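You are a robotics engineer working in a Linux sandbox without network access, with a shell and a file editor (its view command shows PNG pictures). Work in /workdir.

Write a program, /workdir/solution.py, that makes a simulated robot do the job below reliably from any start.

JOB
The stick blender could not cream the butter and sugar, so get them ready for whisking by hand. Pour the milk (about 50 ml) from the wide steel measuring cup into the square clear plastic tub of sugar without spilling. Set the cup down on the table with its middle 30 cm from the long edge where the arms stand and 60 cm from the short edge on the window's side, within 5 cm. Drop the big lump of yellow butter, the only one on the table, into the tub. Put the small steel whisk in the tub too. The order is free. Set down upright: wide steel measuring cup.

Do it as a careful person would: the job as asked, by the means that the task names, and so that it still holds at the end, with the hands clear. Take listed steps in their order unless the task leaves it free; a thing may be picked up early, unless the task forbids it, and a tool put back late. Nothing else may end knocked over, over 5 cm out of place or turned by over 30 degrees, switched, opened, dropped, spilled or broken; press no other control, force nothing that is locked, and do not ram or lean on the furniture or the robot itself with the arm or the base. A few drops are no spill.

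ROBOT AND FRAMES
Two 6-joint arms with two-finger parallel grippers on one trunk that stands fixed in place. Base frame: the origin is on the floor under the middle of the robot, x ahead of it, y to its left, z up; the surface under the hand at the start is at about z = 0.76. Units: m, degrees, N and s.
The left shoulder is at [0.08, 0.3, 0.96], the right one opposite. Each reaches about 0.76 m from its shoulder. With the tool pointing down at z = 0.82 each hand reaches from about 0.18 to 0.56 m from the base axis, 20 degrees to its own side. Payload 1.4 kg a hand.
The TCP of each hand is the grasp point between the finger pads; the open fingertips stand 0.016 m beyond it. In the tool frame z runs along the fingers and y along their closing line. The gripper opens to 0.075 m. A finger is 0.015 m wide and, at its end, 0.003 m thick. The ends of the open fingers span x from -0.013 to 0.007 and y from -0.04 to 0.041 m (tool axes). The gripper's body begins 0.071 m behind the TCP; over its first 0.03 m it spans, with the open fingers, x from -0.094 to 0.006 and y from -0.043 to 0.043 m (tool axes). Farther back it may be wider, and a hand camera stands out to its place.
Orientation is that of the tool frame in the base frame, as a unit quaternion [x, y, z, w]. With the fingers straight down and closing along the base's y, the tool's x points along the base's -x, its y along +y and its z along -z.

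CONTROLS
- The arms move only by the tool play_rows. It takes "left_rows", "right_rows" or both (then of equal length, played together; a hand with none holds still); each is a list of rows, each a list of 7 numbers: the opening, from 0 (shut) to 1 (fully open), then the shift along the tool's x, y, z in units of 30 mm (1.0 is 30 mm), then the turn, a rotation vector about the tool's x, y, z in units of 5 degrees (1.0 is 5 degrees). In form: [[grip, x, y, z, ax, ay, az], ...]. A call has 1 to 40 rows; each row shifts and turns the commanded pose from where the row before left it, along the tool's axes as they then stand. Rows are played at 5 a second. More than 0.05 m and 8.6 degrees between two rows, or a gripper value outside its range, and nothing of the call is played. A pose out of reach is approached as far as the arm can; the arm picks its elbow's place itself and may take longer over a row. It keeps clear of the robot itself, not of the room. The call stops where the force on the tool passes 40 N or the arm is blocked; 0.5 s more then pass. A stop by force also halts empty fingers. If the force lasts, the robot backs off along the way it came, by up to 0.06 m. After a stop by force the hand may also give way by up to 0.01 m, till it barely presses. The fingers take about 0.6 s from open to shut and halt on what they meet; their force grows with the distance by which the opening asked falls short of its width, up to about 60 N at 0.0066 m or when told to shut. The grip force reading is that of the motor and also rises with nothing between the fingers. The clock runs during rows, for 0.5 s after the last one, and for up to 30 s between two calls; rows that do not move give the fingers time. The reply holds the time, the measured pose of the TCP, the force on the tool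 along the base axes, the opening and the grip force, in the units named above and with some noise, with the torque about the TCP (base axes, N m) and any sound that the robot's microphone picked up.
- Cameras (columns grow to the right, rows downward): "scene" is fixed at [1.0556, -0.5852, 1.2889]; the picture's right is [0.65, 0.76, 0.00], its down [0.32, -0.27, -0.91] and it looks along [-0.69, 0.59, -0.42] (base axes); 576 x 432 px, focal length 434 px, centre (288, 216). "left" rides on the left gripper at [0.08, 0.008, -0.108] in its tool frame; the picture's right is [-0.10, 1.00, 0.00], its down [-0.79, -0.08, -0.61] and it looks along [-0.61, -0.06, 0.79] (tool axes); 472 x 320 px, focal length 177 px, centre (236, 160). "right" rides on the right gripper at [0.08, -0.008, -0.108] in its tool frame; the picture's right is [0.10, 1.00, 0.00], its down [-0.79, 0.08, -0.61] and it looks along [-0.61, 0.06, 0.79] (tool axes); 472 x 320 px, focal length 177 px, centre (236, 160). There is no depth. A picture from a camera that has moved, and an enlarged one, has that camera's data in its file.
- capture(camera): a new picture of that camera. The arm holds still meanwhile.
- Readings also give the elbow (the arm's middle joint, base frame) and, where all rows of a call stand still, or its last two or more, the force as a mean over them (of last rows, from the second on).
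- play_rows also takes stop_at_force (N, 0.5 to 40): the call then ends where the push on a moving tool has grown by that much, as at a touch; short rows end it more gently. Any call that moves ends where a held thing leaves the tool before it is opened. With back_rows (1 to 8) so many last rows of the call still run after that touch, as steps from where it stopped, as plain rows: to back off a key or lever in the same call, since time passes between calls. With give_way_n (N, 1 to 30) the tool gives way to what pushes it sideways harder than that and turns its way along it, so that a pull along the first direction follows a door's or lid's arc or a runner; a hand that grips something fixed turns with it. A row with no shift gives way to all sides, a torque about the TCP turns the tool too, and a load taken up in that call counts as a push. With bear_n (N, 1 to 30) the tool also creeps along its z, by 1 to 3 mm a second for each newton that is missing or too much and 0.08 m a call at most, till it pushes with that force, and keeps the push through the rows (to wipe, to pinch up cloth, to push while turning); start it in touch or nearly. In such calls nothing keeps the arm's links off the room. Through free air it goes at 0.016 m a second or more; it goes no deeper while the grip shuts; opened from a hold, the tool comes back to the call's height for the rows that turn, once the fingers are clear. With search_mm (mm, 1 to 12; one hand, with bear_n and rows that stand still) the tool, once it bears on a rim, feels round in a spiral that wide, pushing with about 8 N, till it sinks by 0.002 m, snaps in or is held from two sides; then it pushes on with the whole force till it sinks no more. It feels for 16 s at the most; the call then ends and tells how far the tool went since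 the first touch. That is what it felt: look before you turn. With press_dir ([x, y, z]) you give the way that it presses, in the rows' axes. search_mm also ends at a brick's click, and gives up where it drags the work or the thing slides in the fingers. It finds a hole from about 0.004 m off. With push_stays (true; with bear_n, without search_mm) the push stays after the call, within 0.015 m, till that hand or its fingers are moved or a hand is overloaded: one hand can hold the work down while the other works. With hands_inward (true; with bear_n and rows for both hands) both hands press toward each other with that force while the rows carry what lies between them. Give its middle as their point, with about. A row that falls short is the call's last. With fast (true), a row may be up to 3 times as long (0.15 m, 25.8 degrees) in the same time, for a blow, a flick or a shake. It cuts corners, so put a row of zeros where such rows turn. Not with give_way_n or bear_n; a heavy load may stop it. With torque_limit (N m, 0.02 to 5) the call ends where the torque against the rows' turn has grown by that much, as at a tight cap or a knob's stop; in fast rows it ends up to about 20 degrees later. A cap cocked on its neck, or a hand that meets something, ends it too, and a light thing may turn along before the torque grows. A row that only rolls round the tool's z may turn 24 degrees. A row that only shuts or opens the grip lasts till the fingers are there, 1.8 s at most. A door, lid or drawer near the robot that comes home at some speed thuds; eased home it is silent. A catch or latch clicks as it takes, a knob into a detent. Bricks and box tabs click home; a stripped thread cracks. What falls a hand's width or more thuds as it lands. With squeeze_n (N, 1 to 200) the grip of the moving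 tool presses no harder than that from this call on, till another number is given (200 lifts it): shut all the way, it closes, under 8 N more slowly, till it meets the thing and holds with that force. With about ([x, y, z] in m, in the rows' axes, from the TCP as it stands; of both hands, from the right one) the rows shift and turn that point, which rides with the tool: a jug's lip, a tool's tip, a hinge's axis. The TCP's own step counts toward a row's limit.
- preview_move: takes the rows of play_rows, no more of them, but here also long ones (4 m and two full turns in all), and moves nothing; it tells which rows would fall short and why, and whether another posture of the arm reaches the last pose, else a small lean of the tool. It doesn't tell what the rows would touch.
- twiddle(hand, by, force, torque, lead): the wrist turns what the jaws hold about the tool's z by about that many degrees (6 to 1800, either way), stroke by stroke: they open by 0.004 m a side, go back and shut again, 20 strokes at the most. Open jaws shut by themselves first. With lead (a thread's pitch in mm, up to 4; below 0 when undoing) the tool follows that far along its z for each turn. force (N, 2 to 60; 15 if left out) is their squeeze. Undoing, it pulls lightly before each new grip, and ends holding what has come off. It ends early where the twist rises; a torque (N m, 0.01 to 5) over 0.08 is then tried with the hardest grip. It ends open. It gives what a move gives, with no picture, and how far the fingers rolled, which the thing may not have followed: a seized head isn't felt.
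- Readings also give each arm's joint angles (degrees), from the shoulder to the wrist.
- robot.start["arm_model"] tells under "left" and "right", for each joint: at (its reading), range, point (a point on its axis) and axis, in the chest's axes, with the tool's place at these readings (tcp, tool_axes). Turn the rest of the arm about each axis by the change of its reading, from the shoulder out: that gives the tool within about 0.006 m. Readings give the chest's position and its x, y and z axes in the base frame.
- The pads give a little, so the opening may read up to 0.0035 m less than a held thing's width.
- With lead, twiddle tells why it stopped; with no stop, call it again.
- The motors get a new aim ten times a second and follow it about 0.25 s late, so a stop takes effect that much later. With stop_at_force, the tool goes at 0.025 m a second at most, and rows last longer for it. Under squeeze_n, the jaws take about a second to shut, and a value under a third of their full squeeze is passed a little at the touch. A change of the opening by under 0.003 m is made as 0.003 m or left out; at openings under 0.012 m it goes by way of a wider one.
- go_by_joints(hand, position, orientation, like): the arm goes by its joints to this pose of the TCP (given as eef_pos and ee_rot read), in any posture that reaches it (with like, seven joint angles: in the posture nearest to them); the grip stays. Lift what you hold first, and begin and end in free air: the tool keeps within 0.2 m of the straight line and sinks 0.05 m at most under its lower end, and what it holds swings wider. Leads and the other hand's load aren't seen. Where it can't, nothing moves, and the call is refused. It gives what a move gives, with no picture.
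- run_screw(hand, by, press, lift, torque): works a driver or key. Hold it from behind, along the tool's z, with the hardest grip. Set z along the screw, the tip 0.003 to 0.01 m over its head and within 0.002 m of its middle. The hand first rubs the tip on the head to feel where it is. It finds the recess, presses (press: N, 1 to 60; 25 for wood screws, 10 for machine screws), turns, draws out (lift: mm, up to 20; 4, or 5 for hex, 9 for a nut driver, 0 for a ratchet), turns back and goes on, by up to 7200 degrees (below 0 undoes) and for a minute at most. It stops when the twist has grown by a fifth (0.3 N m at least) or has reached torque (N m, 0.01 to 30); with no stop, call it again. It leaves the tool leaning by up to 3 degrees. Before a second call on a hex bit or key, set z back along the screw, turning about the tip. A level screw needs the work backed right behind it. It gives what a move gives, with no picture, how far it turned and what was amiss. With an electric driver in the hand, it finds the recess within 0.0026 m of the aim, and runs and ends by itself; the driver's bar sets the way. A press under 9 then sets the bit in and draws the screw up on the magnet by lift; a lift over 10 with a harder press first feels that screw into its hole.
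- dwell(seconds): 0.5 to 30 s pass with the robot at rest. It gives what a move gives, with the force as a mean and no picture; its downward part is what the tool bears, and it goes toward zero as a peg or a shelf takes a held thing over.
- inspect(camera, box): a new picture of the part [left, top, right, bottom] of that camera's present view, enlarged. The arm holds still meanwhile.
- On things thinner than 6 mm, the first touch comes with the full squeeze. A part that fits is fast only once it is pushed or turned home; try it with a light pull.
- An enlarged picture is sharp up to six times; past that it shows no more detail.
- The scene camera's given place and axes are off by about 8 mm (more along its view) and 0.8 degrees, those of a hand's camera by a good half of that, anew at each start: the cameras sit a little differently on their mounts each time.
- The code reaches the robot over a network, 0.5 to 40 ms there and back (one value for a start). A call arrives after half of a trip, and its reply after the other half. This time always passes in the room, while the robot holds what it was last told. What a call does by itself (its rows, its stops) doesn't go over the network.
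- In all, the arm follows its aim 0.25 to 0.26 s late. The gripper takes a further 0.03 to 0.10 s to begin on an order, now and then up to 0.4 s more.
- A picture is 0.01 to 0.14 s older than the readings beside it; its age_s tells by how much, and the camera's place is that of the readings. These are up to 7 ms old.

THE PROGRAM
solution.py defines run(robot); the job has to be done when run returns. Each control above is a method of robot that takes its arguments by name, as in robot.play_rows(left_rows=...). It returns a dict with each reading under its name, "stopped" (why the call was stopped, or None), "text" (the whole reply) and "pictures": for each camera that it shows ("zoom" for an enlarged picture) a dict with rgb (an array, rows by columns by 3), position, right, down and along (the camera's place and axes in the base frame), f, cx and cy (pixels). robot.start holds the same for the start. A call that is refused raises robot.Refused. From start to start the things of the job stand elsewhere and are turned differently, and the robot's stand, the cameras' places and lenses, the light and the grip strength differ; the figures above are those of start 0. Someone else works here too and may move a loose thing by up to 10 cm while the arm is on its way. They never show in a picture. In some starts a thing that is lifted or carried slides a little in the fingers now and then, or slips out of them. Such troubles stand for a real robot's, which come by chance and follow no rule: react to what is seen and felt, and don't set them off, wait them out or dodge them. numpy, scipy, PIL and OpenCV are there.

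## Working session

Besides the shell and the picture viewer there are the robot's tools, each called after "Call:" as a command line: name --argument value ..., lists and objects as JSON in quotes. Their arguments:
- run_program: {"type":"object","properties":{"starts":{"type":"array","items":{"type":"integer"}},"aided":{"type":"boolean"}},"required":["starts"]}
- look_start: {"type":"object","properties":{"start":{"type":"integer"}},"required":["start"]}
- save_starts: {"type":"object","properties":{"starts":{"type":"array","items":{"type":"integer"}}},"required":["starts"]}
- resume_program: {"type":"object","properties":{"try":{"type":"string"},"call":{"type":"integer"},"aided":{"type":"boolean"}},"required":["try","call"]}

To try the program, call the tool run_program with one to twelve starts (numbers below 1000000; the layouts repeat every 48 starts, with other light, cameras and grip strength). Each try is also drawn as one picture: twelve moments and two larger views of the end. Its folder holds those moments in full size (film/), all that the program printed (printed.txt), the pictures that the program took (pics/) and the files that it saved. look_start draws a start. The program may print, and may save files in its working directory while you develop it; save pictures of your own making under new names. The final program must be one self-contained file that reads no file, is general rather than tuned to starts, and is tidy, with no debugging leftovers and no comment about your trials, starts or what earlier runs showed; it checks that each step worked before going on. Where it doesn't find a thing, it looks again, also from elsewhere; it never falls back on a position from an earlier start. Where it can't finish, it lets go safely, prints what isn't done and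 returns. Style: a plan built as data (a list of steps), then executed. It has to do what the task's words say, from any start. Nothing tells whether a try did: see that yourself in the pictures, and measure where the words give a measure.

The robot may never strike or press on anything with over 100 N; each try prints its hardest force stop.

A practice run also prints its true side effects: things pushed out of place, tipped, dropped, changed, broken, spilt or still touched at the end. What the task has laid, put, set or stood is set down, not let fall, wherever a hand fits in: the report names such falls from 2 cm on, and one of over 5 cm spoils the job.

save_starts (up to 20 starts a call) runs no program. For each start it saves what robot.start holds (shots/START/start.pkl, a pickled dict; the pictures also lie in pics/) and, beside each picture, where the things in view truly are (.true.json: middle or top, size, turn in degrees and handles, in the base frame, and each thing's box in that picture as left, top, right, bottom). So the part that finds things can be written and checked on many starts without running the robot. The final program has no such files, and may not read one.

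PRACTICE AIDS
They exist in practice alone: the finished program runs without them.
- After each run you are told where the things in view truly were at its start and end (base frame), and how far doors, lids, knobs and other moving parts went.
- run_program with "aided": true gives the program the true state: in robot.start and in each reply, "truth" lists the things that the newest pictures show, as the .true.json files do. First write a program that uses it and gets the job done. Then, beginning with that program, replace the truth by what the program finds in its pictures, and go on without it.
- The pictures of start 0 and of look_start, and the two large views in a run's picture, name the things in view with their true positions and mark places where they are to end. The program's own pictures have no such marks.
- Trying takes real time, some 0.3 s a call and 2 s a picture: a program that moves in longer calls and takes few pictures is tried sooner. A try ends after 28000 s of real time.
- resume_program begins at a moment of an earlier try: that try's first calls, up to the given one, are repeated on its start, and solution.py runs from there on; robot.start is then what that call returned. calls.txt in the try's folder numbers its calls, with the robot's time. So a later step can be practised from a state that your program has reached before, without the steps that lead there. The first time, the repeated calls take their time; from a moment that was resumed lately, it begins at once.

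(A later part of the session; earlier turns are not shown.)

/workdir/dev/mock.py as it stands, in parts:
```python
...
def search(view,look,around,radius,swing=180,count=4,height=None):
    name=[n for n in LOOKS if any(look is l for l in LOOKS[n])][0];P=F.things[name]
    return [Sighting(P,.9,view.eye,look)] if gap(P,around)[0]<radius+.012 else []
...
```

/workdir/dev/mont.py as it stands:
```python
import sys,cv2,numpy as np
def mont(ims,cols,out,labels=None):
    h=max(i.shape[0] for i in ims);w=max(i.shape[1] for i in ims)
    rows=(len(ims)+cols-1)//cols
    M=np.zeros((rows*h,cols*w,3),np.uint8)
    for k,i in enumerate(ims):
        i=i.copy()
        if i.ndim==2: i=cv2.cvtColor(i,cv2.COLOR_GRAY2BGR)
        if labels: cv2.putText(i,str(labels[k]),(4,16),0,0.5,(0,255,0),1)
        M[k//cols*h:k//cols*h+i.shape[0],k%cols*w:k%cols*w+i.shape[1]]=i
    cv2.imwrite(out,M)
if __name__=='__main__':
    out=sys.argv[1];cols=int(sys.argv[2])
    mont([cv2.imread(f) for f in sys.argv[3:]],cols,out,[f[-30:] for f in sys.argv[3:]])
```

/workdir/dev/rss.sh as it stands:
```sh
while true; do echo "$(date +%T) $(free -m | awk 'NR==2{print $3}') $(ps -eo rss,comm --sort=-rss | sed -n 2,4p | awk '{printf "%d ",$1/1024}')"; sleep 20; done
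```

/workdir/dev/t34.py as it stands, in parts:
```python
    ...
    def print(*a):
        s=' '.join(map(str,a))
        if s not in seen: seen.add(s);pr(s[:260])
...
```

View /workdir/runs/016_start36/film.png

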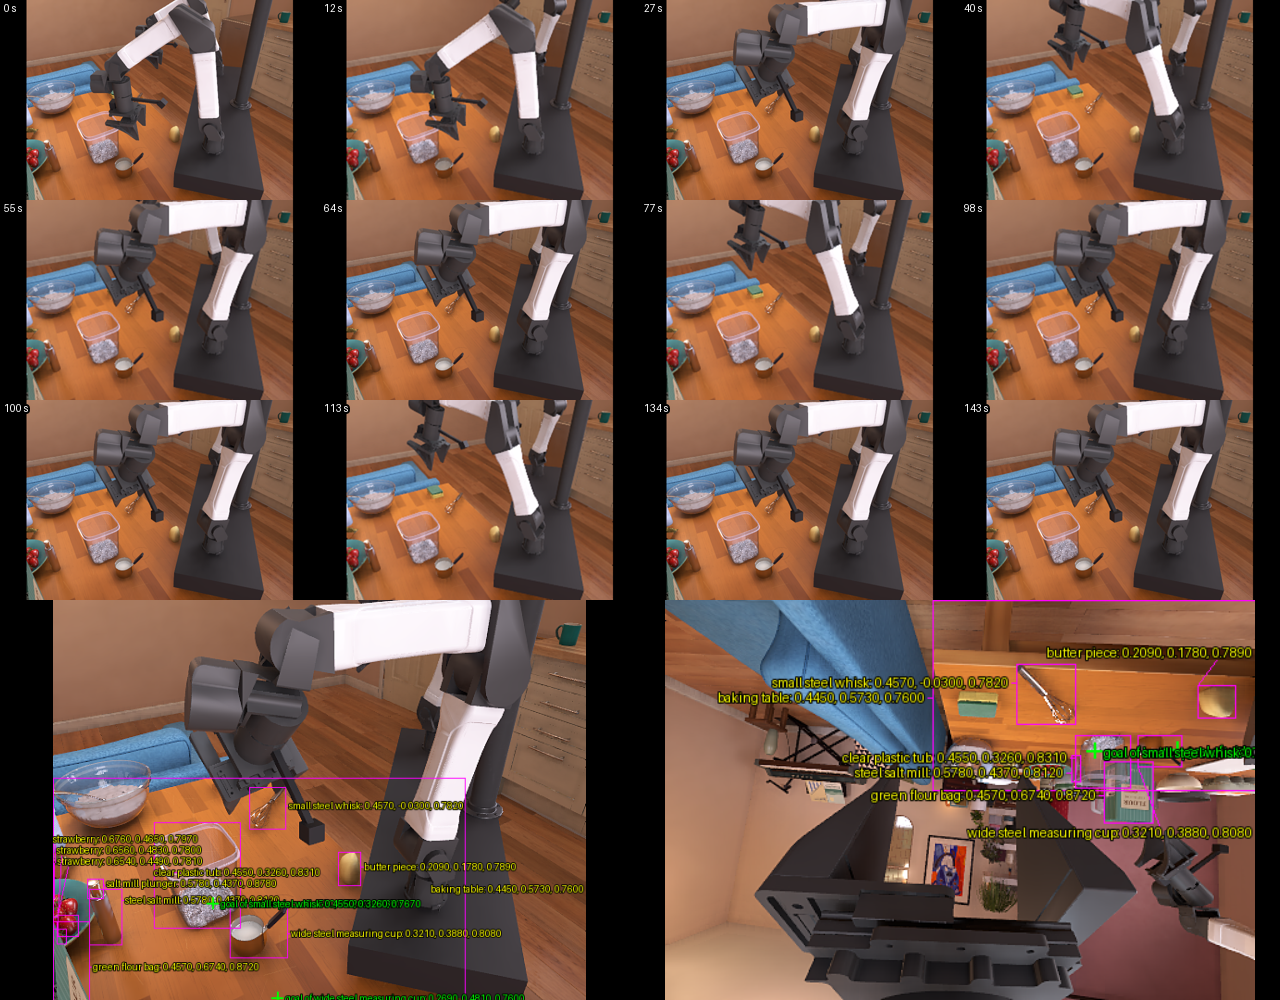

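View /workdir/runs/016_start38/film.png

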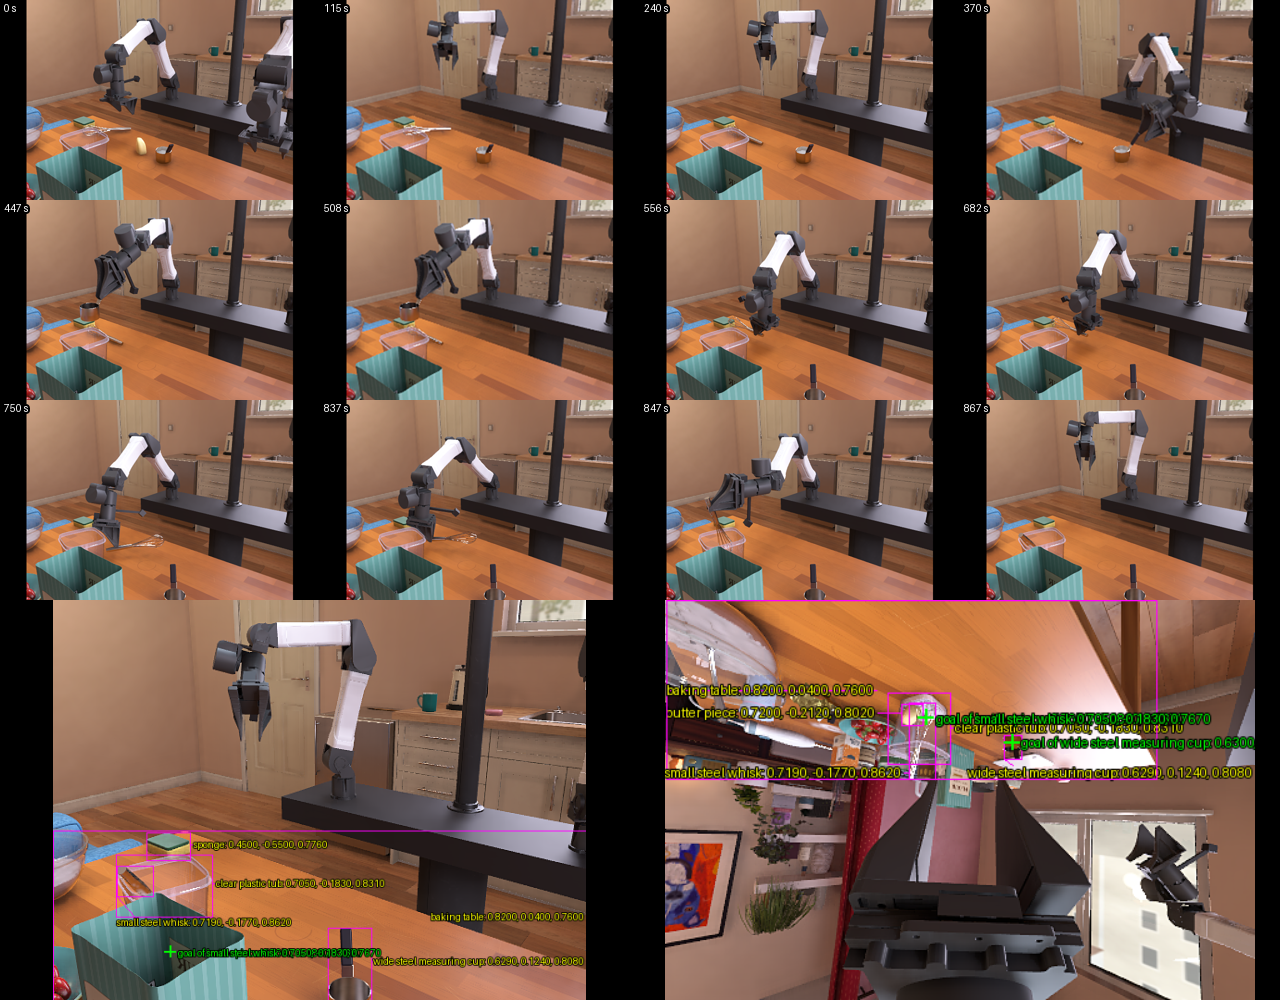

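View /workdir/runs/016_start40/film.png

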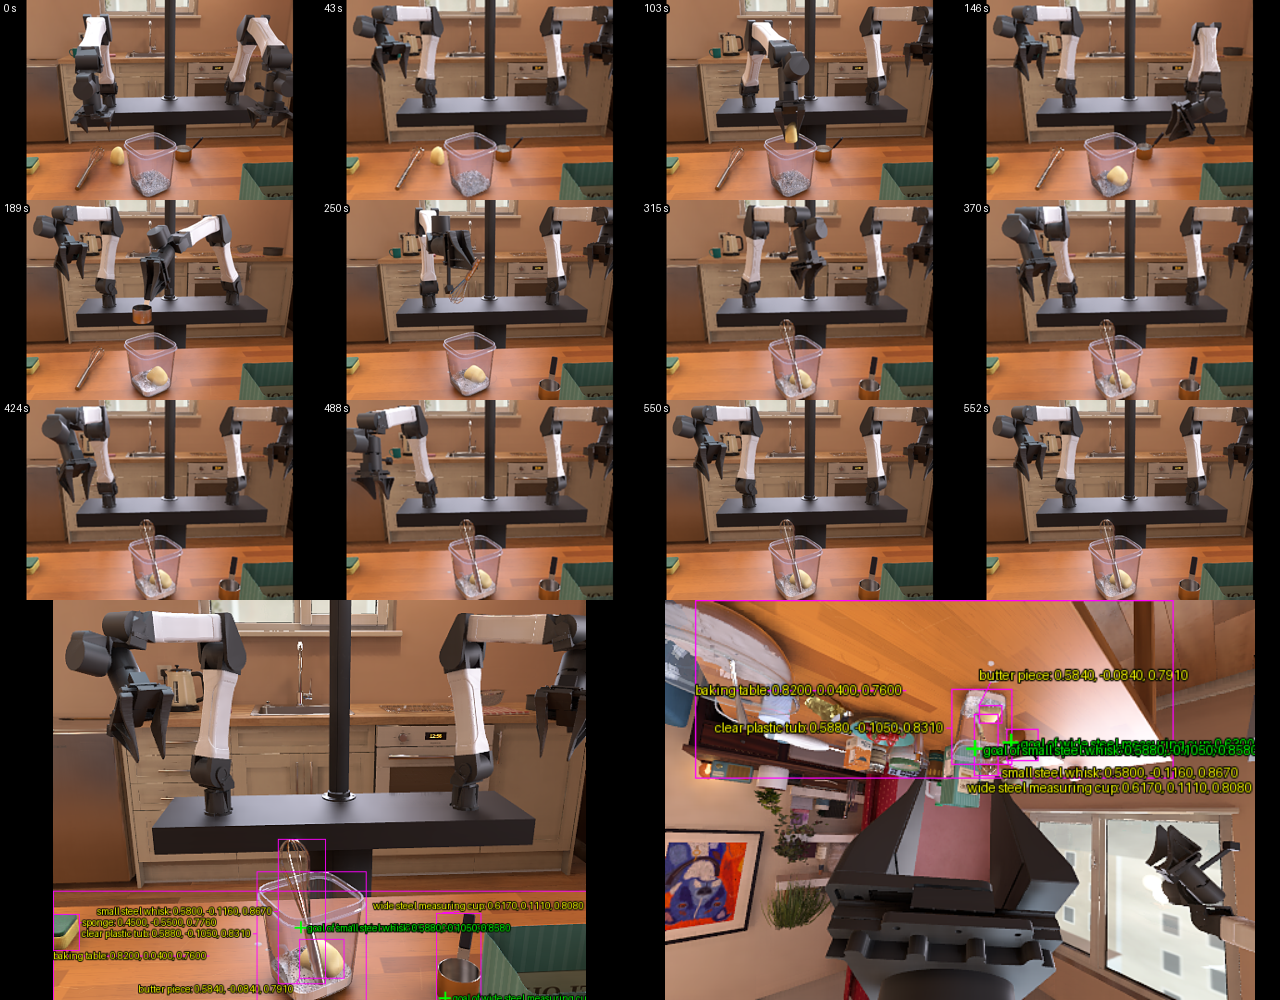

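```bash
cd /workdir; pkill -f dev/rss.sh; cat dev/lib.py; sed -n 1,30p dev/reg.py; python3 - <<'E'
import json,glob
for s in range(36):
    f=sorted(glob.glob(f'shots/{s}/pics/*.true.json'))
    T={}
    for x in f:
        d=json.load(open(x))
        for t in (d if isinstance(d,list) else d.get('things',d.get('truth',[]))): T[t.get('name')]=t
    t=T.get('baking table');cam=json.load(open(glob.glob(f'shots/{s}/pics/*scene.json')[0]))
    print(s,t and (t.get('top'),t.get('turn',t.get('turn_degrees',t.get('turned')))),[round(v,2) for v in cam['position']])
E
```

```text
import pickle,sys,glob,re,cv2,numpy as np
sys.path.insert(0,'/workdir/dev')
from mont import mont
np.set_printoptions(precision=1,suppress=True,linewidth=200)
for _f in sorted(glob.glob('/workdir/src/[a-e]*.py')): exec(compile(open(_f).read(),_f,'exec'))
NAMES={'butter piece':'butter','clear plastic tub':'tub','wide steel measuring cup':'cup','small steel whisk':'whisk'}
def true_pose(k,t):
    p=on_table(*t['centre'][:2],t['yaw']+{'cup':-90,'butter':90}.get(k,0))
    return p@shift(x=-0.021) if k=='cup' else p
def walk(run):
    "yields (index,name,kwargs,reply,state) with state: T truth, tool/width/joints per side, corner"
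    L=pickle.load(open(run+'/log.pkl','rb'));S={'T':{},'tool':{},'width':{},'joints':{},'corner':None}
    for i,(n,k,o) in enumerate(L):
        for t in o.get('truth',[]):
            if t['name']=='sponge' and S['corner'] is None: S['corner']=np.array(t['centre'][:2])+[-0.12,1.25]
            if t['name'] in NAMES: S['T']={**S['T'],NAMES[t['name']]:t}
        for s in SIDES:
            if s+'_eef_pos' in o:
                P=shift(*o[s+'_eef_pos']);P[:3,:3]=Rotation.from_quat(o[s+'_ee_rot']).as_matrix()
                S['tool']={**S['tool'],s:P};S['width']={**S['width'],s:o[s+'_width']}
        yield i,n,k,o,dict(S)
RUNS=['runs/006_start0']+sorted(glob.glob('runs/007_*'))
def view_of(k,o,S):
    p=list(o['pictures'].values())[0];c=k['camera']
    return View(p,gripper_covers(S['tool'][c],S['width'][c]) if c!='scene' else ())
def draw(v,name,pose,im=None,z=1):
    if im is None: im=cv2.resize((v.rgb[...,::-1]*(0.6+0.4*v.free[...,None])).astype('u1'),None,fx=z,fy=z,interpolation=cv2.INTER_CUBIC)
    if pose is None: return im
    eye=apply(inverse(pose),[v.eye])
    for p in LOOKS[name][0].parts(eye):
        uv=v.project(apply(pose,p.points).reshape(-1,3))[0]
        col=(0,255,0) if p.cue=='edge' else (255,0,0) if p.weight>0 else (0,0,255)
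        for u in uv: cv2.circle(im,tuple(np.clip((u+0.5)*z,-999,9999).astype(int).tolist()),1,col,-1)
    return im
def perr(name,pose,t):
    T=true_pose(name,t);return np.r_[(place_of(pose)-place_of(T))*1000,wrap(yaw_of(pose)-yaw_of(T),LOOKS[name][0].period)]
def true_views(runs=None,qmin=0.55):
    for run in runs or RUNS:
        C=pickle.load(open(run+'/cams.pkl','rb'))
        for i,n,k,o,S in walk(run):
            j=i-(n=='inspect')
            if n in('capture','inspect') and j in C and C[j][2]>qmin:
                v=view_of(k,o,S);R,t,q=C[j];v.camera=shift(*t);v.camera[:3,:3]=R;v.eye=np.array(t);yield run,i,n,k,v,S
def crop(v,name,pose,size=300,rad=None,marks=True):
    rad=rad or {'cup':.075,'butter':.05,'whisk':.14,'tub':.12}[name]
    c=apply(pose,[{'cup':(0.015,0,.04),'butter':(0,0,.028),'whisk':(0,0,.01),'tub':(0,0,.08)}[name]])[0];u,z=v.project(c);s=size/2/(v.focal*rad/max(z,.05))
    M=np.array([[s,0,size/2-s*u[0]],[0,s,size/2-s*u[1]]]);im=cv2.warpAffine((v.rgb[...,::-1]*(0.6+0.4*v.free[...,None])).astype('u1'),M,(size,size),flags=cv2.INTER_CUBIC)
    if marks:
      for p in LOOKS[name][0].parts(apply(inverse(pose),[v.eye])):
        if p.along is None and marks<2: continue
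        for w in v.project(apply(pose,p.points).reshape(-1,3))[0]: cv2.circle(im,tuple(np.clip(M@np.r_[w,1],-999,9999).round().astype(int).tolist()),1,(0,255,0) if p.along is not None else (255,0,0) if p.weight>0 else (0,0,255),-1)
    return im
import pickle,cv2,numpy as np,json,sys,os
sys.path.insert(0,'/workdir/dev')
from mont import mont
from scipy.spatial.transform import Rotation as Rot
from scipy.ndimage import map_coordinates
def rot(v): return Rot.from_rotvec(v).as_matrix()
def camR(p): return Rot.from_matrix(np.stack([p['right'],p['down'],p['along']],1)).as_matrix()
def truth(s):
    s%=48;T={}
    for c in ['scene','left','right']:
        for t in json.load(open(f'/workdir/shots/{s}/pics/000_{c}.true.json'))['things']: T.setdefault(t['name'],t)
    return T
def corner(T):
    if 'sponge' in T: c=T['sponge']['centre'];return np.array([c[0]-0.12,c[1]+1.25,0.76])
    c=T['baking table']['top'];return np.array([c[0]-0.49,c[1]+0.66,0.76])
RES=0.001;X0,Y0=0.0,-1.34;NX,NY=600,1340
def grid(c,res=RES):
    xs=np.arange(X0,X0+NX*RES-1e-9,res);ys=np.arange(Y0,Y0+NY*RES-1e-9,res)
    return np.stack(list(np.meshgrid(xs,ys,indexing='ij'))+[np.zeros((len(xs),len(ys)))],-1)+c
def wood(rgb):
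    f=cv2.GaussianBlur(rgb.astype('f4'),(0,0),1.0)+1
    r,g,b=f[...,0],f[...,1],f[...,2]
    h=(g-b)/(r-b+1e-3)
    m=(r-b>0.17*r)&(h>0.1)&(h<0.6)&(r>70)&(r<254)
    return cv2.erode(m.astype('u1'),np.ones((5,5),'u1'))>0
def rectify(p,R,t,c,res=RES):
    X=(grid(c,res)-t)@R;z=np.maximum(X[...,2],1e-3)
    u=(p['cx']+p['f']*X[...,0]/z-0.5).astype('f4');v=(p['cy']+p['f']*X[...,1]/z-0.5).astype('f4')
    g=np.log(p['rgb'][...,:2].astype('f4').mean(-1)+5)
    im=cv2.remap(g,u,v,1);m=cv2.remap(wood(p['rgb']).astype('f4'),u,v,1)>0.99
0 ([0.77, 0.09, 0.76], None) [1.06, -0.59, 1.29]
1 ([0.72, 0.04, 0.76], None) [0.9, 0.61, 1.15]
2 None [0.88, 0.64, 1.14]
3 None [1.22, 0.27, 1.23]
4 ([0.77, 0.09, 0.76], None) [0.92, -0.71, 1.16]
5 ([0.77, 0.09, 0.76], None) [0.77, -0.84, 1.23]
6 None [1.25, 0.19, 1.28]
7 ([0.77, 0.04, 0.76], None) [0.97, -0.69, 1.35]
8 None [0.8, 0.68, 1.15]
9 None [1.01, 0.47, 1.35]
10 ([0.72, 0.09, 0.76], None) [1.5, -0.36, 1.41]
11 ([0.72, 0.09, 0.76], None) [1.1, 0.27, 1.19]
12 ([0.82, 0.14, 0.76], None) [1.26, -0.14, 1.16]
13 ([0.77, 0.14, 0.76], None) [1.18, -0.19, 1.27]
14 None [1.17, 0.34, 1.15]
15 ([0.72, 0.09, 0.76], None) [1.14, -0.3, 1.27]
16 None [1.06, 0.52, 1.31]
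17 ([0.77, 0.14, 0.76], None) [1.1, 0.29, 1.33]
18 ([0.77, 0.09, 0.76], None) [1.25, -0.25, 1.16]
19 None [1.53, 0.08, 1.44]
20 ([0.82, 0.14, 0.76], None) [1.22, -0.31, 1.32]
21 ([0.72, 0.09, 0.76], None) [1.06, -0.45, 1.34]
22 None [1.16, -0.12, 1.31]
23 ([0.82, 0.04, 0.76], None) [1.24, -0.11, 1.33]
24 ([0.82, 0.04, 0.76], None) [1.36, -0.15, 1.29]
25 ([0.77, 0.04, 0.76], None) [1.3, -0.25, 1.23]
26 ([0.77, 0.09, 0.76], None) [1.13, -0.48, 1.23]
27 ([0.77, 0.04, 0.76], None) [0.94, -0.76, 1.2]
28 None [1.24, 0.16, 1.4]
29 None [1.19, 0.17, 1.24]
30 ([0.82, 0.04, 0.76], None) [1.2, -0.09, 1.33]
31 ([0.77, 0.14, 0.76], None) [1.1, -0.33, 1.22]
32 ([0.77, 0.14, 0.76], None) [0.91, -0.72, 1.21]
33 None [1.2, -0.34, 1.22]
34 None [1.2, 0.36, 1.17]
35 ([0.72, 0.09, 0.76], None) [1.12, 0.26, 1.23]
```

```bash
cd /workdir; ls runs/016_start38 runs/016_start38/film | head -30; ls runs/016_start38/pics | head -8; cat runs/016_start38/pics/$(ls runs/016_start38/pics | grep json | head -1); echo; head -5 runs/016_start38/calls.txt | cut -c1-260; echo; grep -n -i "left the tool\|stopped" runs/016_start38/calls.txt | cut -c1-260; cat dev/mont.py
```

```text
runs/016_start38:
calls.txt
film
film.png
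pics
printed.txt
solution.py

runs/016_start38/film:
00_0s.png
01_115s.png
02_240s.png
03_370s.png
04_447s.png
05_508s.png
06_556s.png
07_682s.png
08_750s.png
09_837s.png
10_847s.png
11_867s.png
000_left.json
000_left.png
000_right.json
000_right.png
000_scene.json
000_scene.png
002_right.json
002_right.png
{"position": [0.3165, 0.3096, 0.9925], "right": [0.1023, 0.9947, 0.0059], "down": [0.7852, -0.0844, 0.6135], "along": [0.6107, -0.0581, -0.7897], "f": 177.3, "cx": 236.0, "cy": 160.0, "age_s": 0.043}
1 1.9 s play_rows
2 2.0 s capture
3 2.3 s inspect
4 2.9 s inspect
5 3.2 s inspect

import sys,cv2,numpy as np
def mont(ims,cols,out,labels=None):
    h=max(i.shape[0] for i in ims);w=max(i.shape[1] for i in ims)
    rows=(len(ims)+cols-1)//cols
    M=np.zeros((rows*h,cols*w,3),np.uint8)
    for k,i in enumerate(ims):
        i=i.copy()
        if i.ndim==2: i=cv2.cvtColor(i,cv2.COLOR_GRAY2BGR)
        if labels: cv2.putText(i,str(labels[k]),(4,16),0,0.5,(0,255,0),1)
        M[k//cols*h:k//cols*h+i.shape[0],k%cols*w:k%cols*w+i.shape[1]]=i
    cv2.imwrite(out,M)
if __name__=='__main__':
    out=sys.argv[1];cols=int(sys.argv[2])
    mont([cv2.imread(f) for f in sys.argv[3:]],cols,out,[f[-30:] for f in sys.argv[3:]])
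```

```bash
cd /workdir; cat > dev/pics.py <<'E'
import glob,json,re,cv2,numpy as np,sys
sys.path.insert(0,'/workdir/dev')
from mont import mont
def pic(f):
    d=json.load(open(f[:-4]+'.json'));d['rgb']=cv2.imread(f)[...,::-1].copy();return d
def pics(run,a=0,b=9999,pat=''):
    fs=[(int(f.split('/')[-1].split('_')[0]),f) for f in glob.glob(run+'/pics/*.png')]
    return [f for n,f in sorted(fs) if a<=n<=b and re.search(pat,f.split('/')[-1])]
def times(run): return {int(l.split()[0]):(float(l.split()[1]),l.split()[3]) for l in open(run+'/calls.txt') if l[0].isdigit()}
if __name__=='__main__':
    run='runs/'+sys.argv[1];T=times(run);fs=[]
    for r in sys.argv[2].split(','):
        a,b=(r.split('-')*2)[:2];fs+=pics(run,int(a),int(b),sys.argv[3])
    w=int(sys.argv[5]);ims=[cv2.imread(f) for f in fs];ims=[cv2.resize(i,(w,int(w*i.shape[0]/i.shape[1])),interpolation=cv2.INTER_AREA) for i in ims]
    mont(ims,int(sys.argv[4]),'v/a.png',[f.split('/')[-1][:-4]+f" {T.get(int(f.split('/')[-1].split('_')[0]),(0,))[0]:.0f}s" for f in fs]);print(len(fs))
E
python3 - <<'E'
import sys;sys.path.insert(0,'dev')
from pics import *
for run,lo,hi in(('runs/016_start38',85,120),('runs/016_start38',365,870),('runs/016_start40',215,325)):
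    T=times(run);names={int(f.split('/')[-1].split('_')[0]):f.split('_')[-1][0].upper() for f in pics(run)}
    print(run,' '.join((f"{n}{names[n]}@{t:.0f}" if names.get(n,'Z')!='Z' else 'z' if n in names else {'play_rows':'.'}.get(k,k)) for n,(t,k) in T.items() if lo<=t<=hi))
E
```

```text
runs/016_start38 z capture 87L@86 . capture 90L@90 . 92L@93 . capture 95R@99 capture 97R@102 z . capture 101R@106 102S@109 capture 104L@112 capture . 107L@115 capture 109L@119 capture inspect
runs/016_start38 304S@367 305S@367 z 307R@369 z 309S@370 310S@372 z 312R@376 z capture 315R@378 z inspect . . 320R@386 . . . . . . . dwell . capture capture inspect capture . . . 337R@420 z . . . 342R@437 dwell . capture capture 347S@447 348S@447 349S@448 z capture . 353S@454 . . . dwell . capture capture inspect capture . 364S@480 365S@481 z 367S@484 . . . 371S@498 dwell . capture capture inspect . . . 380S@518 381S@519 z 383S@521 . . 386S@525 . . capture inspect . . capture inspect 395S@542 396S@544 z 398S@545 . . . 402S@550 . . . . capture . go_by_joints . 411S@562 412S@563 z capture capture inspect capture inspect . capture inspect . capture inspect inspect 426L@576 z inspect inspect . 431R@580 z . capture 435R@586 capture capture . capture inspect inspect . capture inspect 445S@598 capture . capture inspect inspect . 452S@605 453S@608 z 455R@609 z capture 458L@612 z capture 461L@616 z z inspect 465L@624 z z capture 469R@628 z . 472R@632 . 474R@633 475S@634 . 477L@638 z z . 481L@644 z . 484L@648 capture 486L@649 z z . 490R@654 . 492R@656 z . 495R@660 z . 498R@666 499S@666 inspect 501R@668 z capture . . 506R@674 . . . . . . capture . . capture . . 519R@694 z . . 523R@699 . . . capture capture inspect capture inspect . capture inspect . capture inspect 538R@716 z inspect inspect 542R@720 capture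 . capture inspect . capture inspect capture inspect 552S@732 capture inspect 555S@735 . . 558S@737 . . . . . . . 566S@747 567S@750 z 569R@752 z . 572L@754 z . 575L@760 z inspect 578L@760 z z capture 582R@764 . 584R@766 z . 587R@769 z 589S@770 z capture 592R@776 z inspect . capture 597R@780 capture . capture inspect . . capture . . 607S@794 . . . . . . 614S@804 615S@806 z 617R@808 z . 620L@811 z . 623L@820 z . 626L@824 z z . 630R@828 . 632R@830 z . 635R@833 z 637S@837 capture 639R@843 z . . 643R@847 . . . . . . . . . . . . . capture capture inspect capture inspect
runs/016_start40 inspect . 196S@218 197S@220 z 199R@221 z . . . . . . . capture . 210L@239 z capture . . 215R@246 z inspect 218R@246 z . . capture 223R@251 capture inspect . . capture . capture . . . 234S@262 . . . 238S@266 . . . 242S@270 z 244L@277 z inspect capture 248S@277 z 250L@278 z inspect capture 254S@278 capture 256S@278 . capture . capture . capture inspect inspect . capture inspect . capture . capture 272S@298 z 274L@298 z 276R@302 z 278S@305 z 280L@306 z 282R@308 z . 285L@311 inspect 287L@312 . 289L@315 z z . 293R@322 z . capture
```

```bash
cd /workdir; python3 dev/pics.py 016_start40 205-283 'scene|right' 4 380; cp v/a.png v/b.png; python3 dev/pics.py 016_start38 500-661 'scene|right' 5 310
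```

```text
13
28
```

View /workdir/v/b.png

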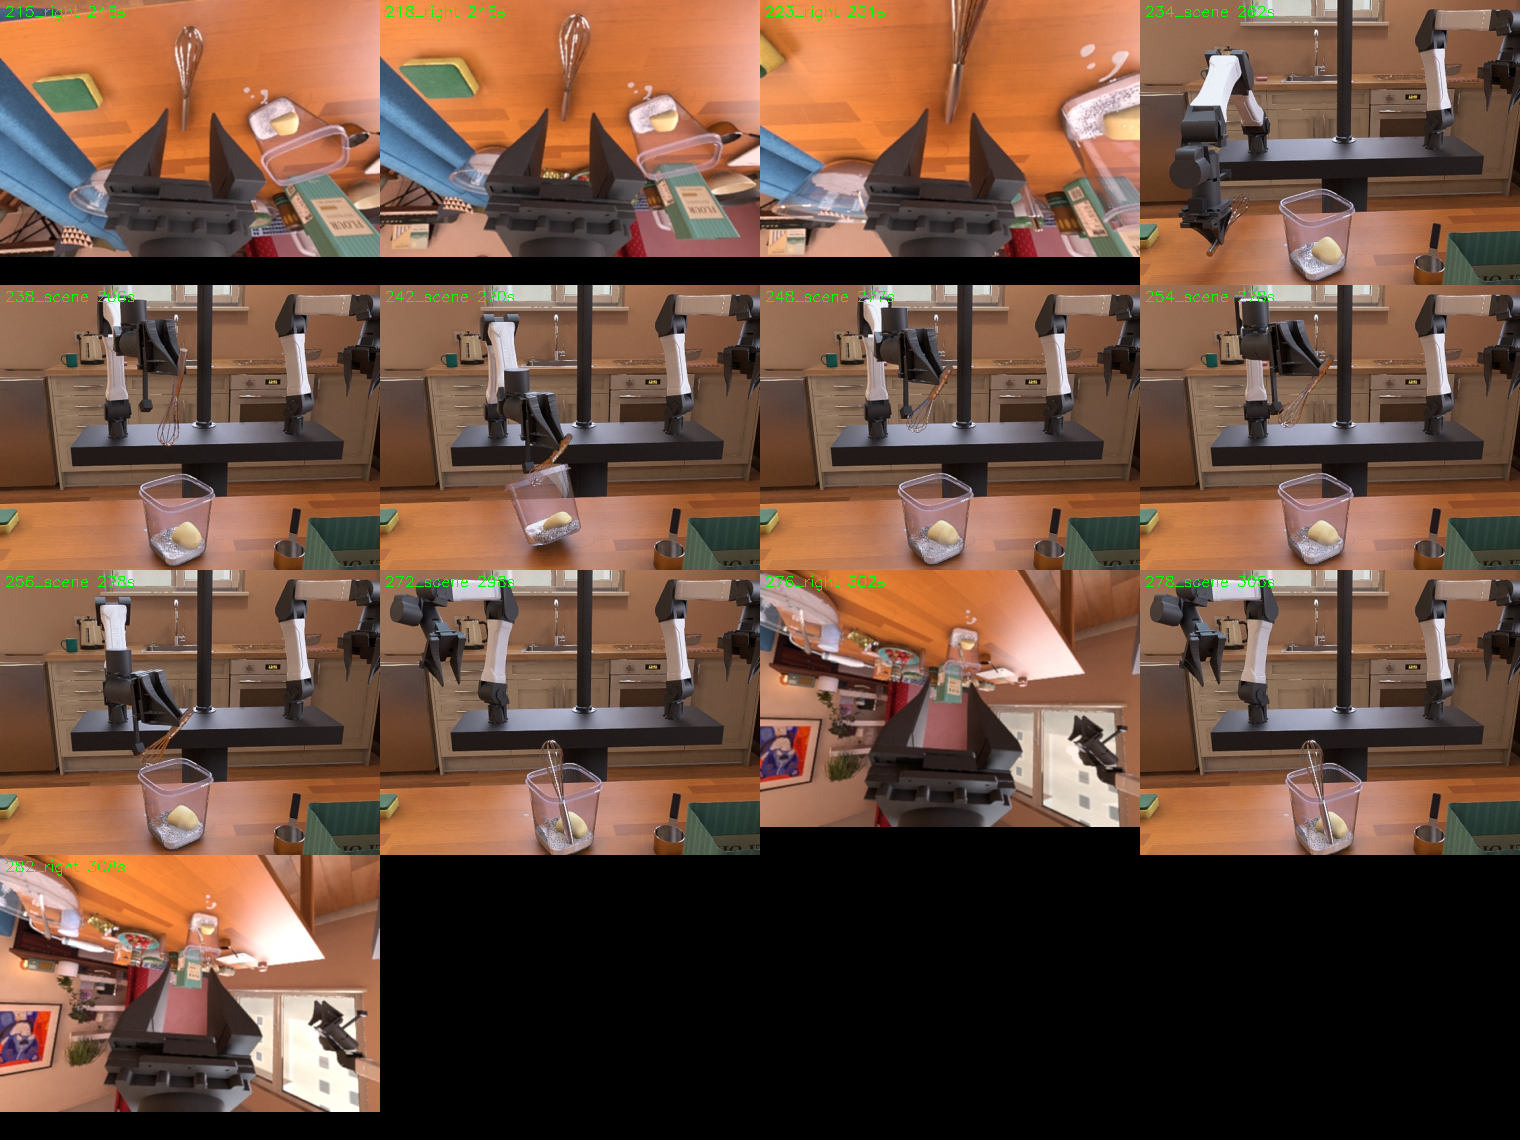

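View /workdir/v/a.png

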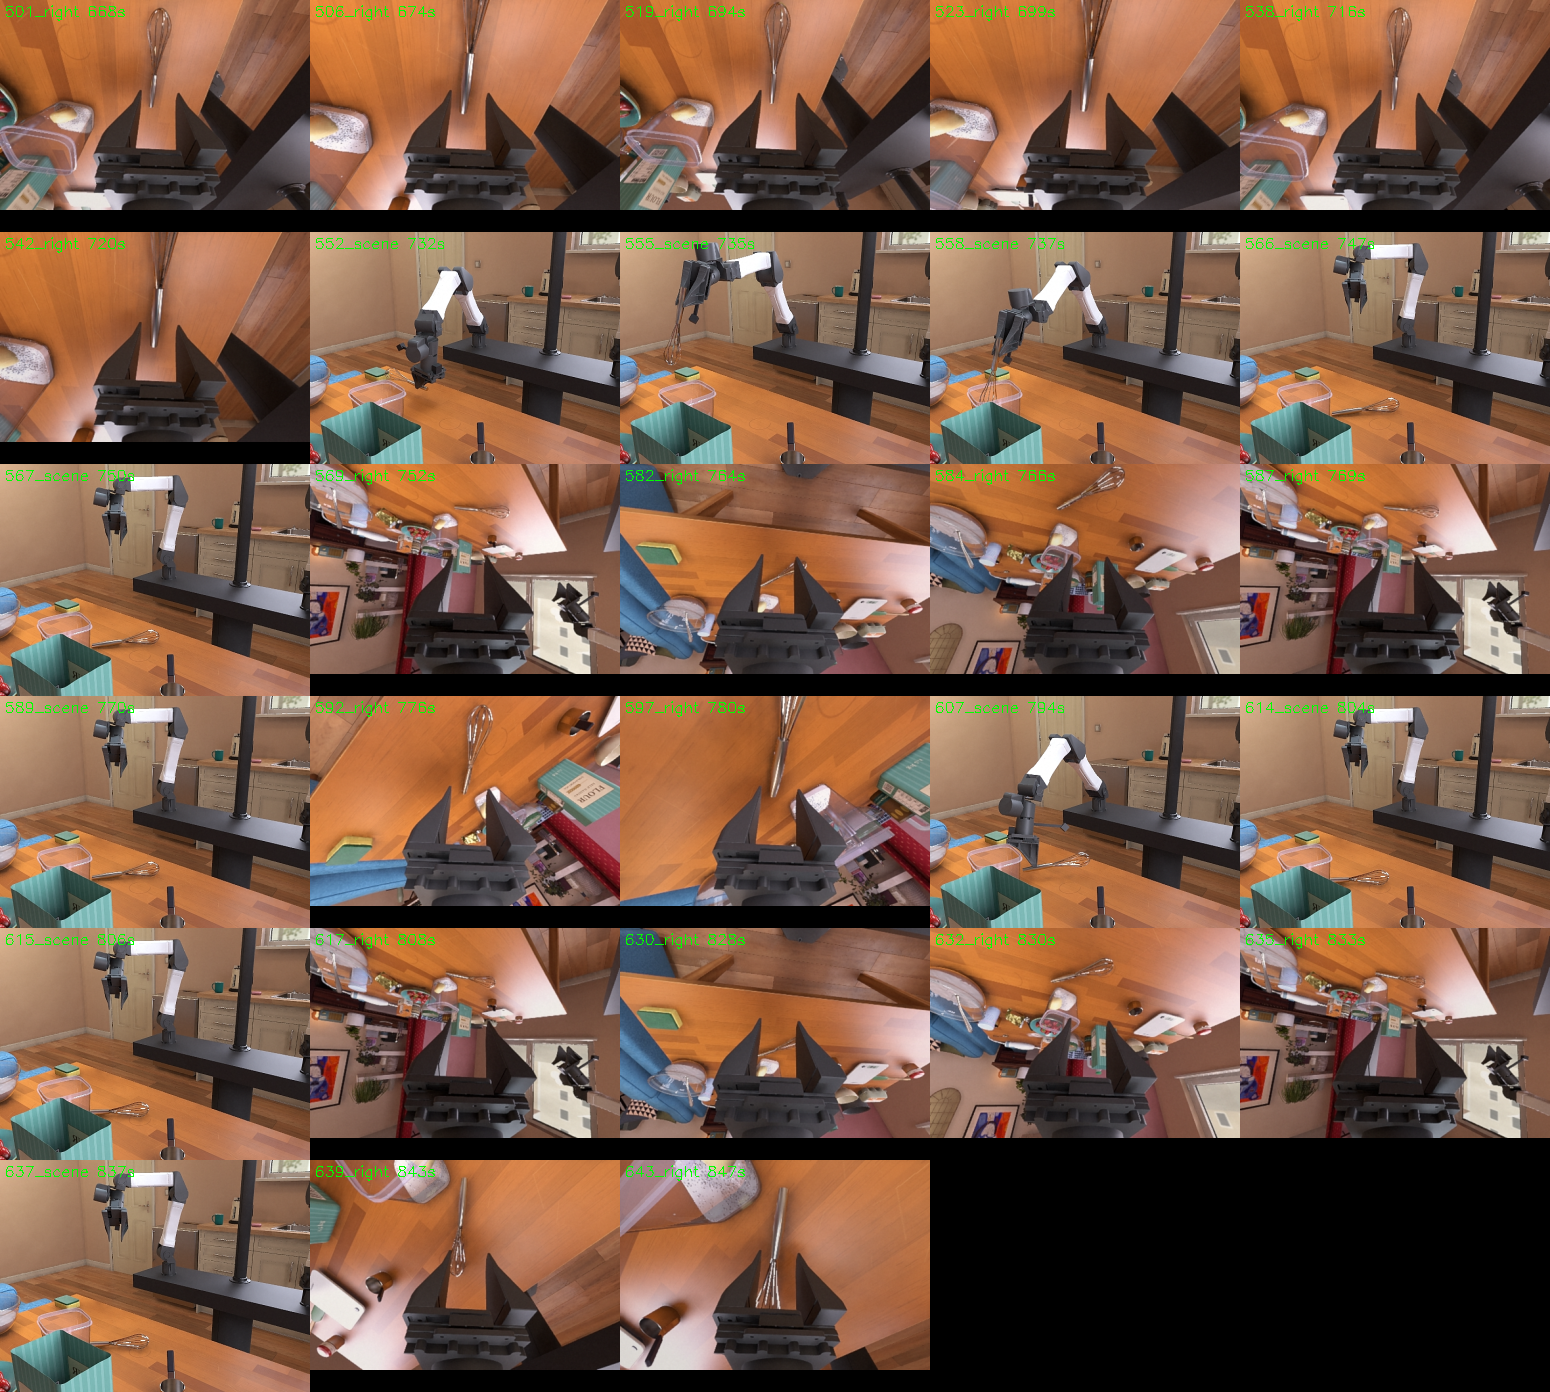

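```bash
cd /workdir; cat dev/logger.py; ls -d runs/01[1-5]_* | tr '\n' ' '; echo; head -40 runs/012_start18/dev.txt | cut -c1-200; cat dev/t52.py; python3 dev/pics.py 016_start40 0-70 . 4 380 >/dev/null; ls runs/016_start40/pics | grep png | sort -n | head -60 | tr '\n' ' '; head -62 runs/016_start40/calls.txt | awk '{printf "%s%s ",$1,substr($4,1,1)}'
```

```text
# ======== dev logger
import pickle,sys,time,traceback
np.set_printoptions(precision=1,suppress=True,linewidth=200)
NAMES={'butter piece':'butter','clear plastic tub':'tub','wide steel measuring cup':'cup','small steel whisk':'whisk'}
def true_pose(k,t):
    p=on_table(*t['centre'][:2],t['yaw']+{'cup':-90,'butter':90}.get(k,0))
    return p@shift(x=-0.021) if k=='cup' else p
def _tag():
    f=sys._getframe(2);out=[];name=''
    while f:
        if isinstance(f.f_locals.get('self'),Job) and f.f_code.co_name not in('go','look_for_all'):
            out.append(f.f_code.co_name);name=name or (f.f_locals.get('name') if isinstance(f.f_locals.get('name'),str) else '')
        f=f.f_back
    return ' '.join([out[0] if out else '',name or '-',*out[1:]])
class Log:
    def __init__(s,robot): s.r=robot;s.start=robot.start;s.Refused=robot.Refused;s.L=[('start',{},robot.start)];s.T={};s.corner=None;s.t=0;s.note(robot.start,'');s.E=[]
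    def note(s,o,tag):
        s.t=o.get('time',s.t)
        for t in o.get('truth',[]):
            k=NAMES.get(t['name'])
            if t['name']=='sponge' and s.corner is None: s.corner=np.array(t['centre'][:2])+[-0.12,1.25]
            if k:
                if k in s.T and np.linalg.norm(np.subtract(t['centre'],s.T[k]['centre']))>0.004 and not(LOG_JOB and LOG_JOB[0].held and LOG_JOB[0].held.name==k): s.p('TRUE',tag[:22],k,s.T[k]['centre'],'->',t['centre'],t['yaw'],t['tilt'])
                s.T[k]=t
    def p(s,*a): open('dev.txt','a').write(' '.join(map(str,(len(s.L),f't{s.t:.0f}',*a)))+'\n')
    def err(s,k,pose):
        if k not in s.T: return ''
        T=true_pose(k,s.T[k]);return np.r_[(place_of(pose)-place_of(T))*1000,wrap(yaw_of(pose)-yaw_of(T),LOOKS[k][0].period)].round().astype(int)
    def __getattr__(s,n):
        def f(**k):
            tag=_tag()
            try: o=getattr(s.r,n)(**k)
            except s.Refused as e: s.p('REFUSED',n,tag,e);raise
            s.L.append((n,dict(k,tag=tag),o));s.note(o,tag)
            if o.get('stopped'): s.p('STOP',tag,k.get('stop_at_force'),o['stopped'][:60])
            for x in o:
                if 'heard' in x or 'reach' in x: s.p('!!',tag,x,o[x])
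            return o
        return f
LOG_JOB=[];_run=run
def run(robot):
    r=Log(robot);t0=time.process_time()
    def after(cls,n,g):
        f=getattr(cls,n)
        def w(me,*a,**k):
            if cls is Job and not LOG_JOB: LOG_JOB.append(me)
            v=f(me,*a,**k);g(me,v,*a);return v
        setattr(cls,n,w)
        for i,st in enumerate(PLAN): PLAN[i]=st._replace(check=w if st.check is f else st.check,actions=[(w,*a[1:]) if a[0] is f else a for a in st.actions])
    def held(j,t):
        if j.held and j.held.name in r.T:
            n=j.held.name;c={'cup':(0.021,0,0.049),'butter':(0,0,0.028),'whisk':(0,0,0.023)}[n]
            r.p(t,n,'true-believed',((np.array(r.T[n]['centre'])-apply(j.held.hand.tool@inverse(j.held.pose),[c])[0])*1000).round(),'from tub',((np.array(r.T[n]['centre'])-r.T['tub']['centre']-[0,0,.071])*1000).round(),'tilt',r.T[n]['tilt'])
    after(Eyes,'sight',lambda e,v,c,view,n,ar,rad:r.p('  sight',c,n,*((f'{v.score:.2f}',r.err(n,v.pose),'g',r.err(n,grounded(v))[:2]) if v else ['-'])))
    after(Job,'find',lambda j,v,names:r.p('FOUND',*[f'{n} {r.err(n,j.room.things[n]) if n in j.room.things else None}' for n in names]))
    for n in('survey','measure_corner'): after(Job,n,lambda j,v:r.p('GOAL',j.room.goal.round(3).tolist(),'err',None if r.corner is None else ((j.room.goal-r.corner-[.3,-.6])*1000).round()))
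    after(Job,'look_at',lambda j,v,h,n,hold:r.p('look_at',n,h.side,hold.pose[:3,2].round(1),hold.pose[:3,0].round(1),'ok' if v else 'AGAIN'))
    after(Job,'close_in',lambda j,v,h,n,hold,seen,tr:r.p('close_in',n,tr,*(['GONE'] if v is None else ['step',((place_of(v)-place_of(seen.pose))*1000).round(),'err',r.err(n,v)])))
    after(Job,'grasp',lambda j,v,h,n,hold,th:r.p('grasp',n,'ok' if v else 'FAILED',h.width,*(['off',((inverse(hold.pose)@j.held.pose)[:3,3]*1000).round()] if v else [])))
    after(Job,'lower',lambda j,v,tool,b:r.p('lower',j.held.name,'tool-target',((place_of(j.held.hand.tool)-place_of(tool))*1000).round()))
    after(Job,'follow_tub',lambda j,v:(v and r.p('TUB MOVED',r.err('tub',j.room.things['tub']))))
    after(Job,'require_tub_in_place',lambda j,v:held(j,'at tub'))
    after(Job,'choose',lambda j,v,use:r.p('choose',use,round(float(USES[use](j.room,j.held.hand.side,j.held.pose)[0]),2)))
    after(Job,'sugar_whiteness',lambda j,v:r.p('white',{k:round(float(x),2) for k,x in v.items()}))
    for n in('butter_is_in_tub','milk_is_in_tub','cup_is_at_goal','whisk_is_in_tub'): after(Job,n,lambda j,v,n=n:r.p('CHECK',n,v))
    try: _run(r)
    except Exception: traceback.print_exc(file=sys.stdout)
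    finally:
        if r.T:
            T=r.T;c=np.array(T['tub']['centre'])
            r.p('END cup-goal',((np.array(T['cup']['centre'][:2])-r.corner-[.3,-.6])*1000).round(),'axis',((place_of(true_pose('cup',T['cup']))[:2]-r.corner-[.3,-.6])*1000).round(),'tilt',T['cup']['tilt'],'butter',((T['butter']['centre']-c)*1000).round(),'whisk',((T['whisk']['centre']-c)*1000).round())
        r.p('cpu',round(time.process_time()-t0))
        pickle.dump(r.L,open('log.pkl','wb'))
runs/011_start10 runs/011_start11 runs/011_start12 runs/011_start13 runs/011_start14 runs/011_start15 runs/011_start2 runs/011_start29 runs/011_start4 runs/011_start5 runs/011_start8 runs/011_start9 runs/012_start14 runs/012_start16 runs/012_start18 runs/012_start19 runs/012_start20 runs/012_start21 runs/012_start22 runs/012_start23 runs/012_start24 runs/012_start25 runs/012_start26 runs/012_start27 runs/013_start0 runs/013_start1 runs/013_start18 runs/013_start19 runs/013_start2 runs/013_start23 runs/013_start3 runs/013_start4 runs/013_start5 runs/013_start8 runs/014_start0 runs/014_start1 runs/014_start18 runs/014_start19 runs/014_start2 runs/014_start20 runs/014_start23 runs/014_start3 runs/014_start4 runs/014_start5 runs/014_start8 runs/014_start9 runs/015_start18 runs/015_start2 runs/015_start20 runs/015_start23 runs/015_start3 runs/015_start9 
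4 t2   sight right tub 0.68 [-182  336  -24    7] g [-205  289]
5 t2   sight right butter 0.97 [ -2 -11  -3   4] g [ -3 -12]
6 t2   sight right cup 0.97 [-7 -4 -1  5] g [-8 -5]
7 t2   sight right whisk 0.90 [24 10 -3  7] g [21 10]
10 t6   sight right tub 0.85 [-2 -6  8  4] g [ 7 -1]
10 t6   sight right butter -
12 t6   sight right cup -
13 t6   sight right whisk 0.88 [ 16 -10  14   5] g [ 28 -11]
16 t10   sight right tub 0.61 [-143  102  -36   11] g [-182   25]
17 t10   sight right butter 0.95 [ -5 -33 -15   2] g [-10 -52]
18 t10   sight right cup 0.80 [  0  -6 -31   5] g [-17 -60]
19 t10   sight right whisk 0.83 [ -1 -17  -1   6] g [ -2 -17]
22 t16   sight left tub 0.53 [ 126 -539   13  -29] g [ 156 -577]
23 t16   sight left butter 0.93 [11 16  6 -2] g [13 11]
24 t16   sight left cup 0.95 [11 12 15 -1] g [21  5]
25 t16   sight left whisk 0.79 [18 -4 17 -2] g [ 40 -26]
28 t20   sight left tub 0.81 [19  1 24 -5] g [ 49 -15]
28 t20   sight left butter -
30 t20   sight left cup -
31 t20   sight left whisk 0.81 [40  0 17  2] g [ 55 -18]
34 t23   sight left tub 0.64 [ 1 53 -7  2] g [-11  64]
35 t23   sight left butter 1.00 [ 12  58 -19  -7] g [ 5 86]
36 t23   sight left cup 0.72 [ 21  30 -22   7] g [ 7 60]
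37 t23   sight left whisk 0.70 [ 31  26 -32   2] g [-9 86]
39 t23   sight scene tub 0.79 [ 21 -20   1  -1] g [ 19 -19]
40 t23   sight scene butter 1.02 [ 50 -30   8   9] g [ 32 -26]
41 t23   sight scene cup 0.82 [  7 -19  -7   1] g [ 25 -25]
41 t23   sight scene whisk -
41 t23 FOUND tub [19 -8  0  4] butter [12 -6  0  4] cup [11 -8  0 -1] whisk [ 27 -11   0   5]
43 t23   sight scene tub 0.79 [ 20 -20   1  -1] g [ 18 -19]
45 t23   sight left tub 0.64 [  8  43 -10  -7] g [-10  61]
47 t23   sight right tub 0.56 [-14 -17 -14  12] g [-38 -43]
49 t35 GOAL [0.596, 0.221] err [16. 71.]
51 t39 GOAL [0.596, 0.194] err [16. 44.]
55 t46   sight right butter 1.06 [ 1 -7  0  5] g [ 1 -7]
55 t46 look_at butter right [ 0.  0. -1.] [-1.  0. -0.] ok
58 t50 close_in butter False step [-4.  6.  1.] err [-3 -1  1  5]
63 t59 TRUE grasp butter take butter [0.307, -0.043, 0.789] -> [0.304, -0.051, 0.789] 64.0 0
64 t62 grasp butter ok 0.0341 off [ 1. -1.  2.]
65 t62 choose drop 0.79
# offline survey: enlarged pictures are cut from the captures
exec(open('dev/lib.py').read())
import os
class R:
    def inspect(s,camera,box):
        p=s.p;l,t,r,b=box;H,W=p['rgb'].shape[:2];k=min(W/(r-l),H/(b-t))
        return {'pictures':{'zoom':dict(p,rgb=cv2.resize(p['rgb'][t:b,l:r],None,fx=k,fy=k,interpolation=cv2.INTER_CUBIC),f=p['f']*k,cx=(p['cx']-l)*k,cy=(p['cy']-t)*k)}}
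H=namedtuple('H','tool width')
runs=sorted(glob.glob('runs/01[12]*'))+[r for r in sorted(glob.glob('runs/010*')) if not glob.glob(r.replace('010','011'))]
runs=[r for r in runs if os.path.exists(r+'/log.pkl')]
for run in runs[int(sys.argv[1])::2]:
    sg={n:[] for n in LOOKS};found={};sure={};out={n:[] for n in LOOKS}
    for i,n,k,o,S in walk(run):
        if n=='capture' and k['tag'].startswith('find - survey'):
            r=R();r.p=o['pictures'][k['camera']];E=Eyes(r,{s:H(S['tool'][s],S['width'][s]) for s in SIDES});v=View(r.p,[c for s in SIDES for c in gripper_covers(S['tool'][s],S['width'][s])]);T=S['T']
            for nm in sys.argv[2:]:
                seen=E.sight(k['camera'],v,nm,*ANYWHERE,tub=found.get('tub'))
                if seen:
                    sg[nm].append((k['camera'],seen));found[nm],sure[nm]=consensus(sg[nm],[])
                    out[nm].append(('' if gap(grounded(seen),true_pose(nm,T[nm]))[0]<.11 else 'X')+f'{seen.score*100:.0f}')
    print(run[5:],*[f"| {nm} {' '.join(out[nm])} {perr(nm,found[nm],T[nm]).round().astype(int)[[0,1,3]] if nm in found else None}{'' if sure.get(nm) else ' UNSURE'}" for nm in sys.argv[2:]],flush=True)
000_left.png 000_right.png 000_scene.png 002_right.png 003_zoom.png 004_zoom.png 005_zoom.png 008_right.png 009_zoom.png 010_zoom.png 012_right.png 013_zoom.png 014_zoom.png 016_zoom.png 017_zoom.png 019_left.png 020_zoom.png 021_zoom.png 022_zoom.png 025_left.png 026_zoom.png 027_zoom.png 028_zoom.png 030_left.png 031_zoom.png 032_zoom.png 033_zoom.png 035_zoom.png 036_zoom.png 037_scene.png 038_zoom.png 039_zoom.png 040_zoom.png 041_zoom.png 044_left.png 045_zoom.png 046_zoom.png 047_zoom.png 049_left.png 050_zoom.png 051_zoom.png 053_zoom.png 054_zoom.png 056_left.png 057_zoom.png 058_zoom.png 061_left.png 062_zoom.png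 063_zoom.png 064_zoom.png 065_zoom.png 066_zoom.png 069_right.png 070_zoom.png 071_zoom.png 072_zoom.png 074_right.png 075_zoom.png 076_zoom.png 078_zoom.png 1p 2c 3i 4i 5i 6p 7c 8i 9i 10p 11c 12i 13i 14i 15i 16p 17c 18i 19i 20i 21p 22c 23i 24i 25i 26p 27c 28i 29i 30i 31i 32i 33c 34i 35i 36i 37i 38p 39c 40i 41i 42i 43p 44c 45i 46i 47i 48i 49p 50c 51i 52i 53p 54c 55i 56i 57i 58i 59i 60p 61c 62i 
```

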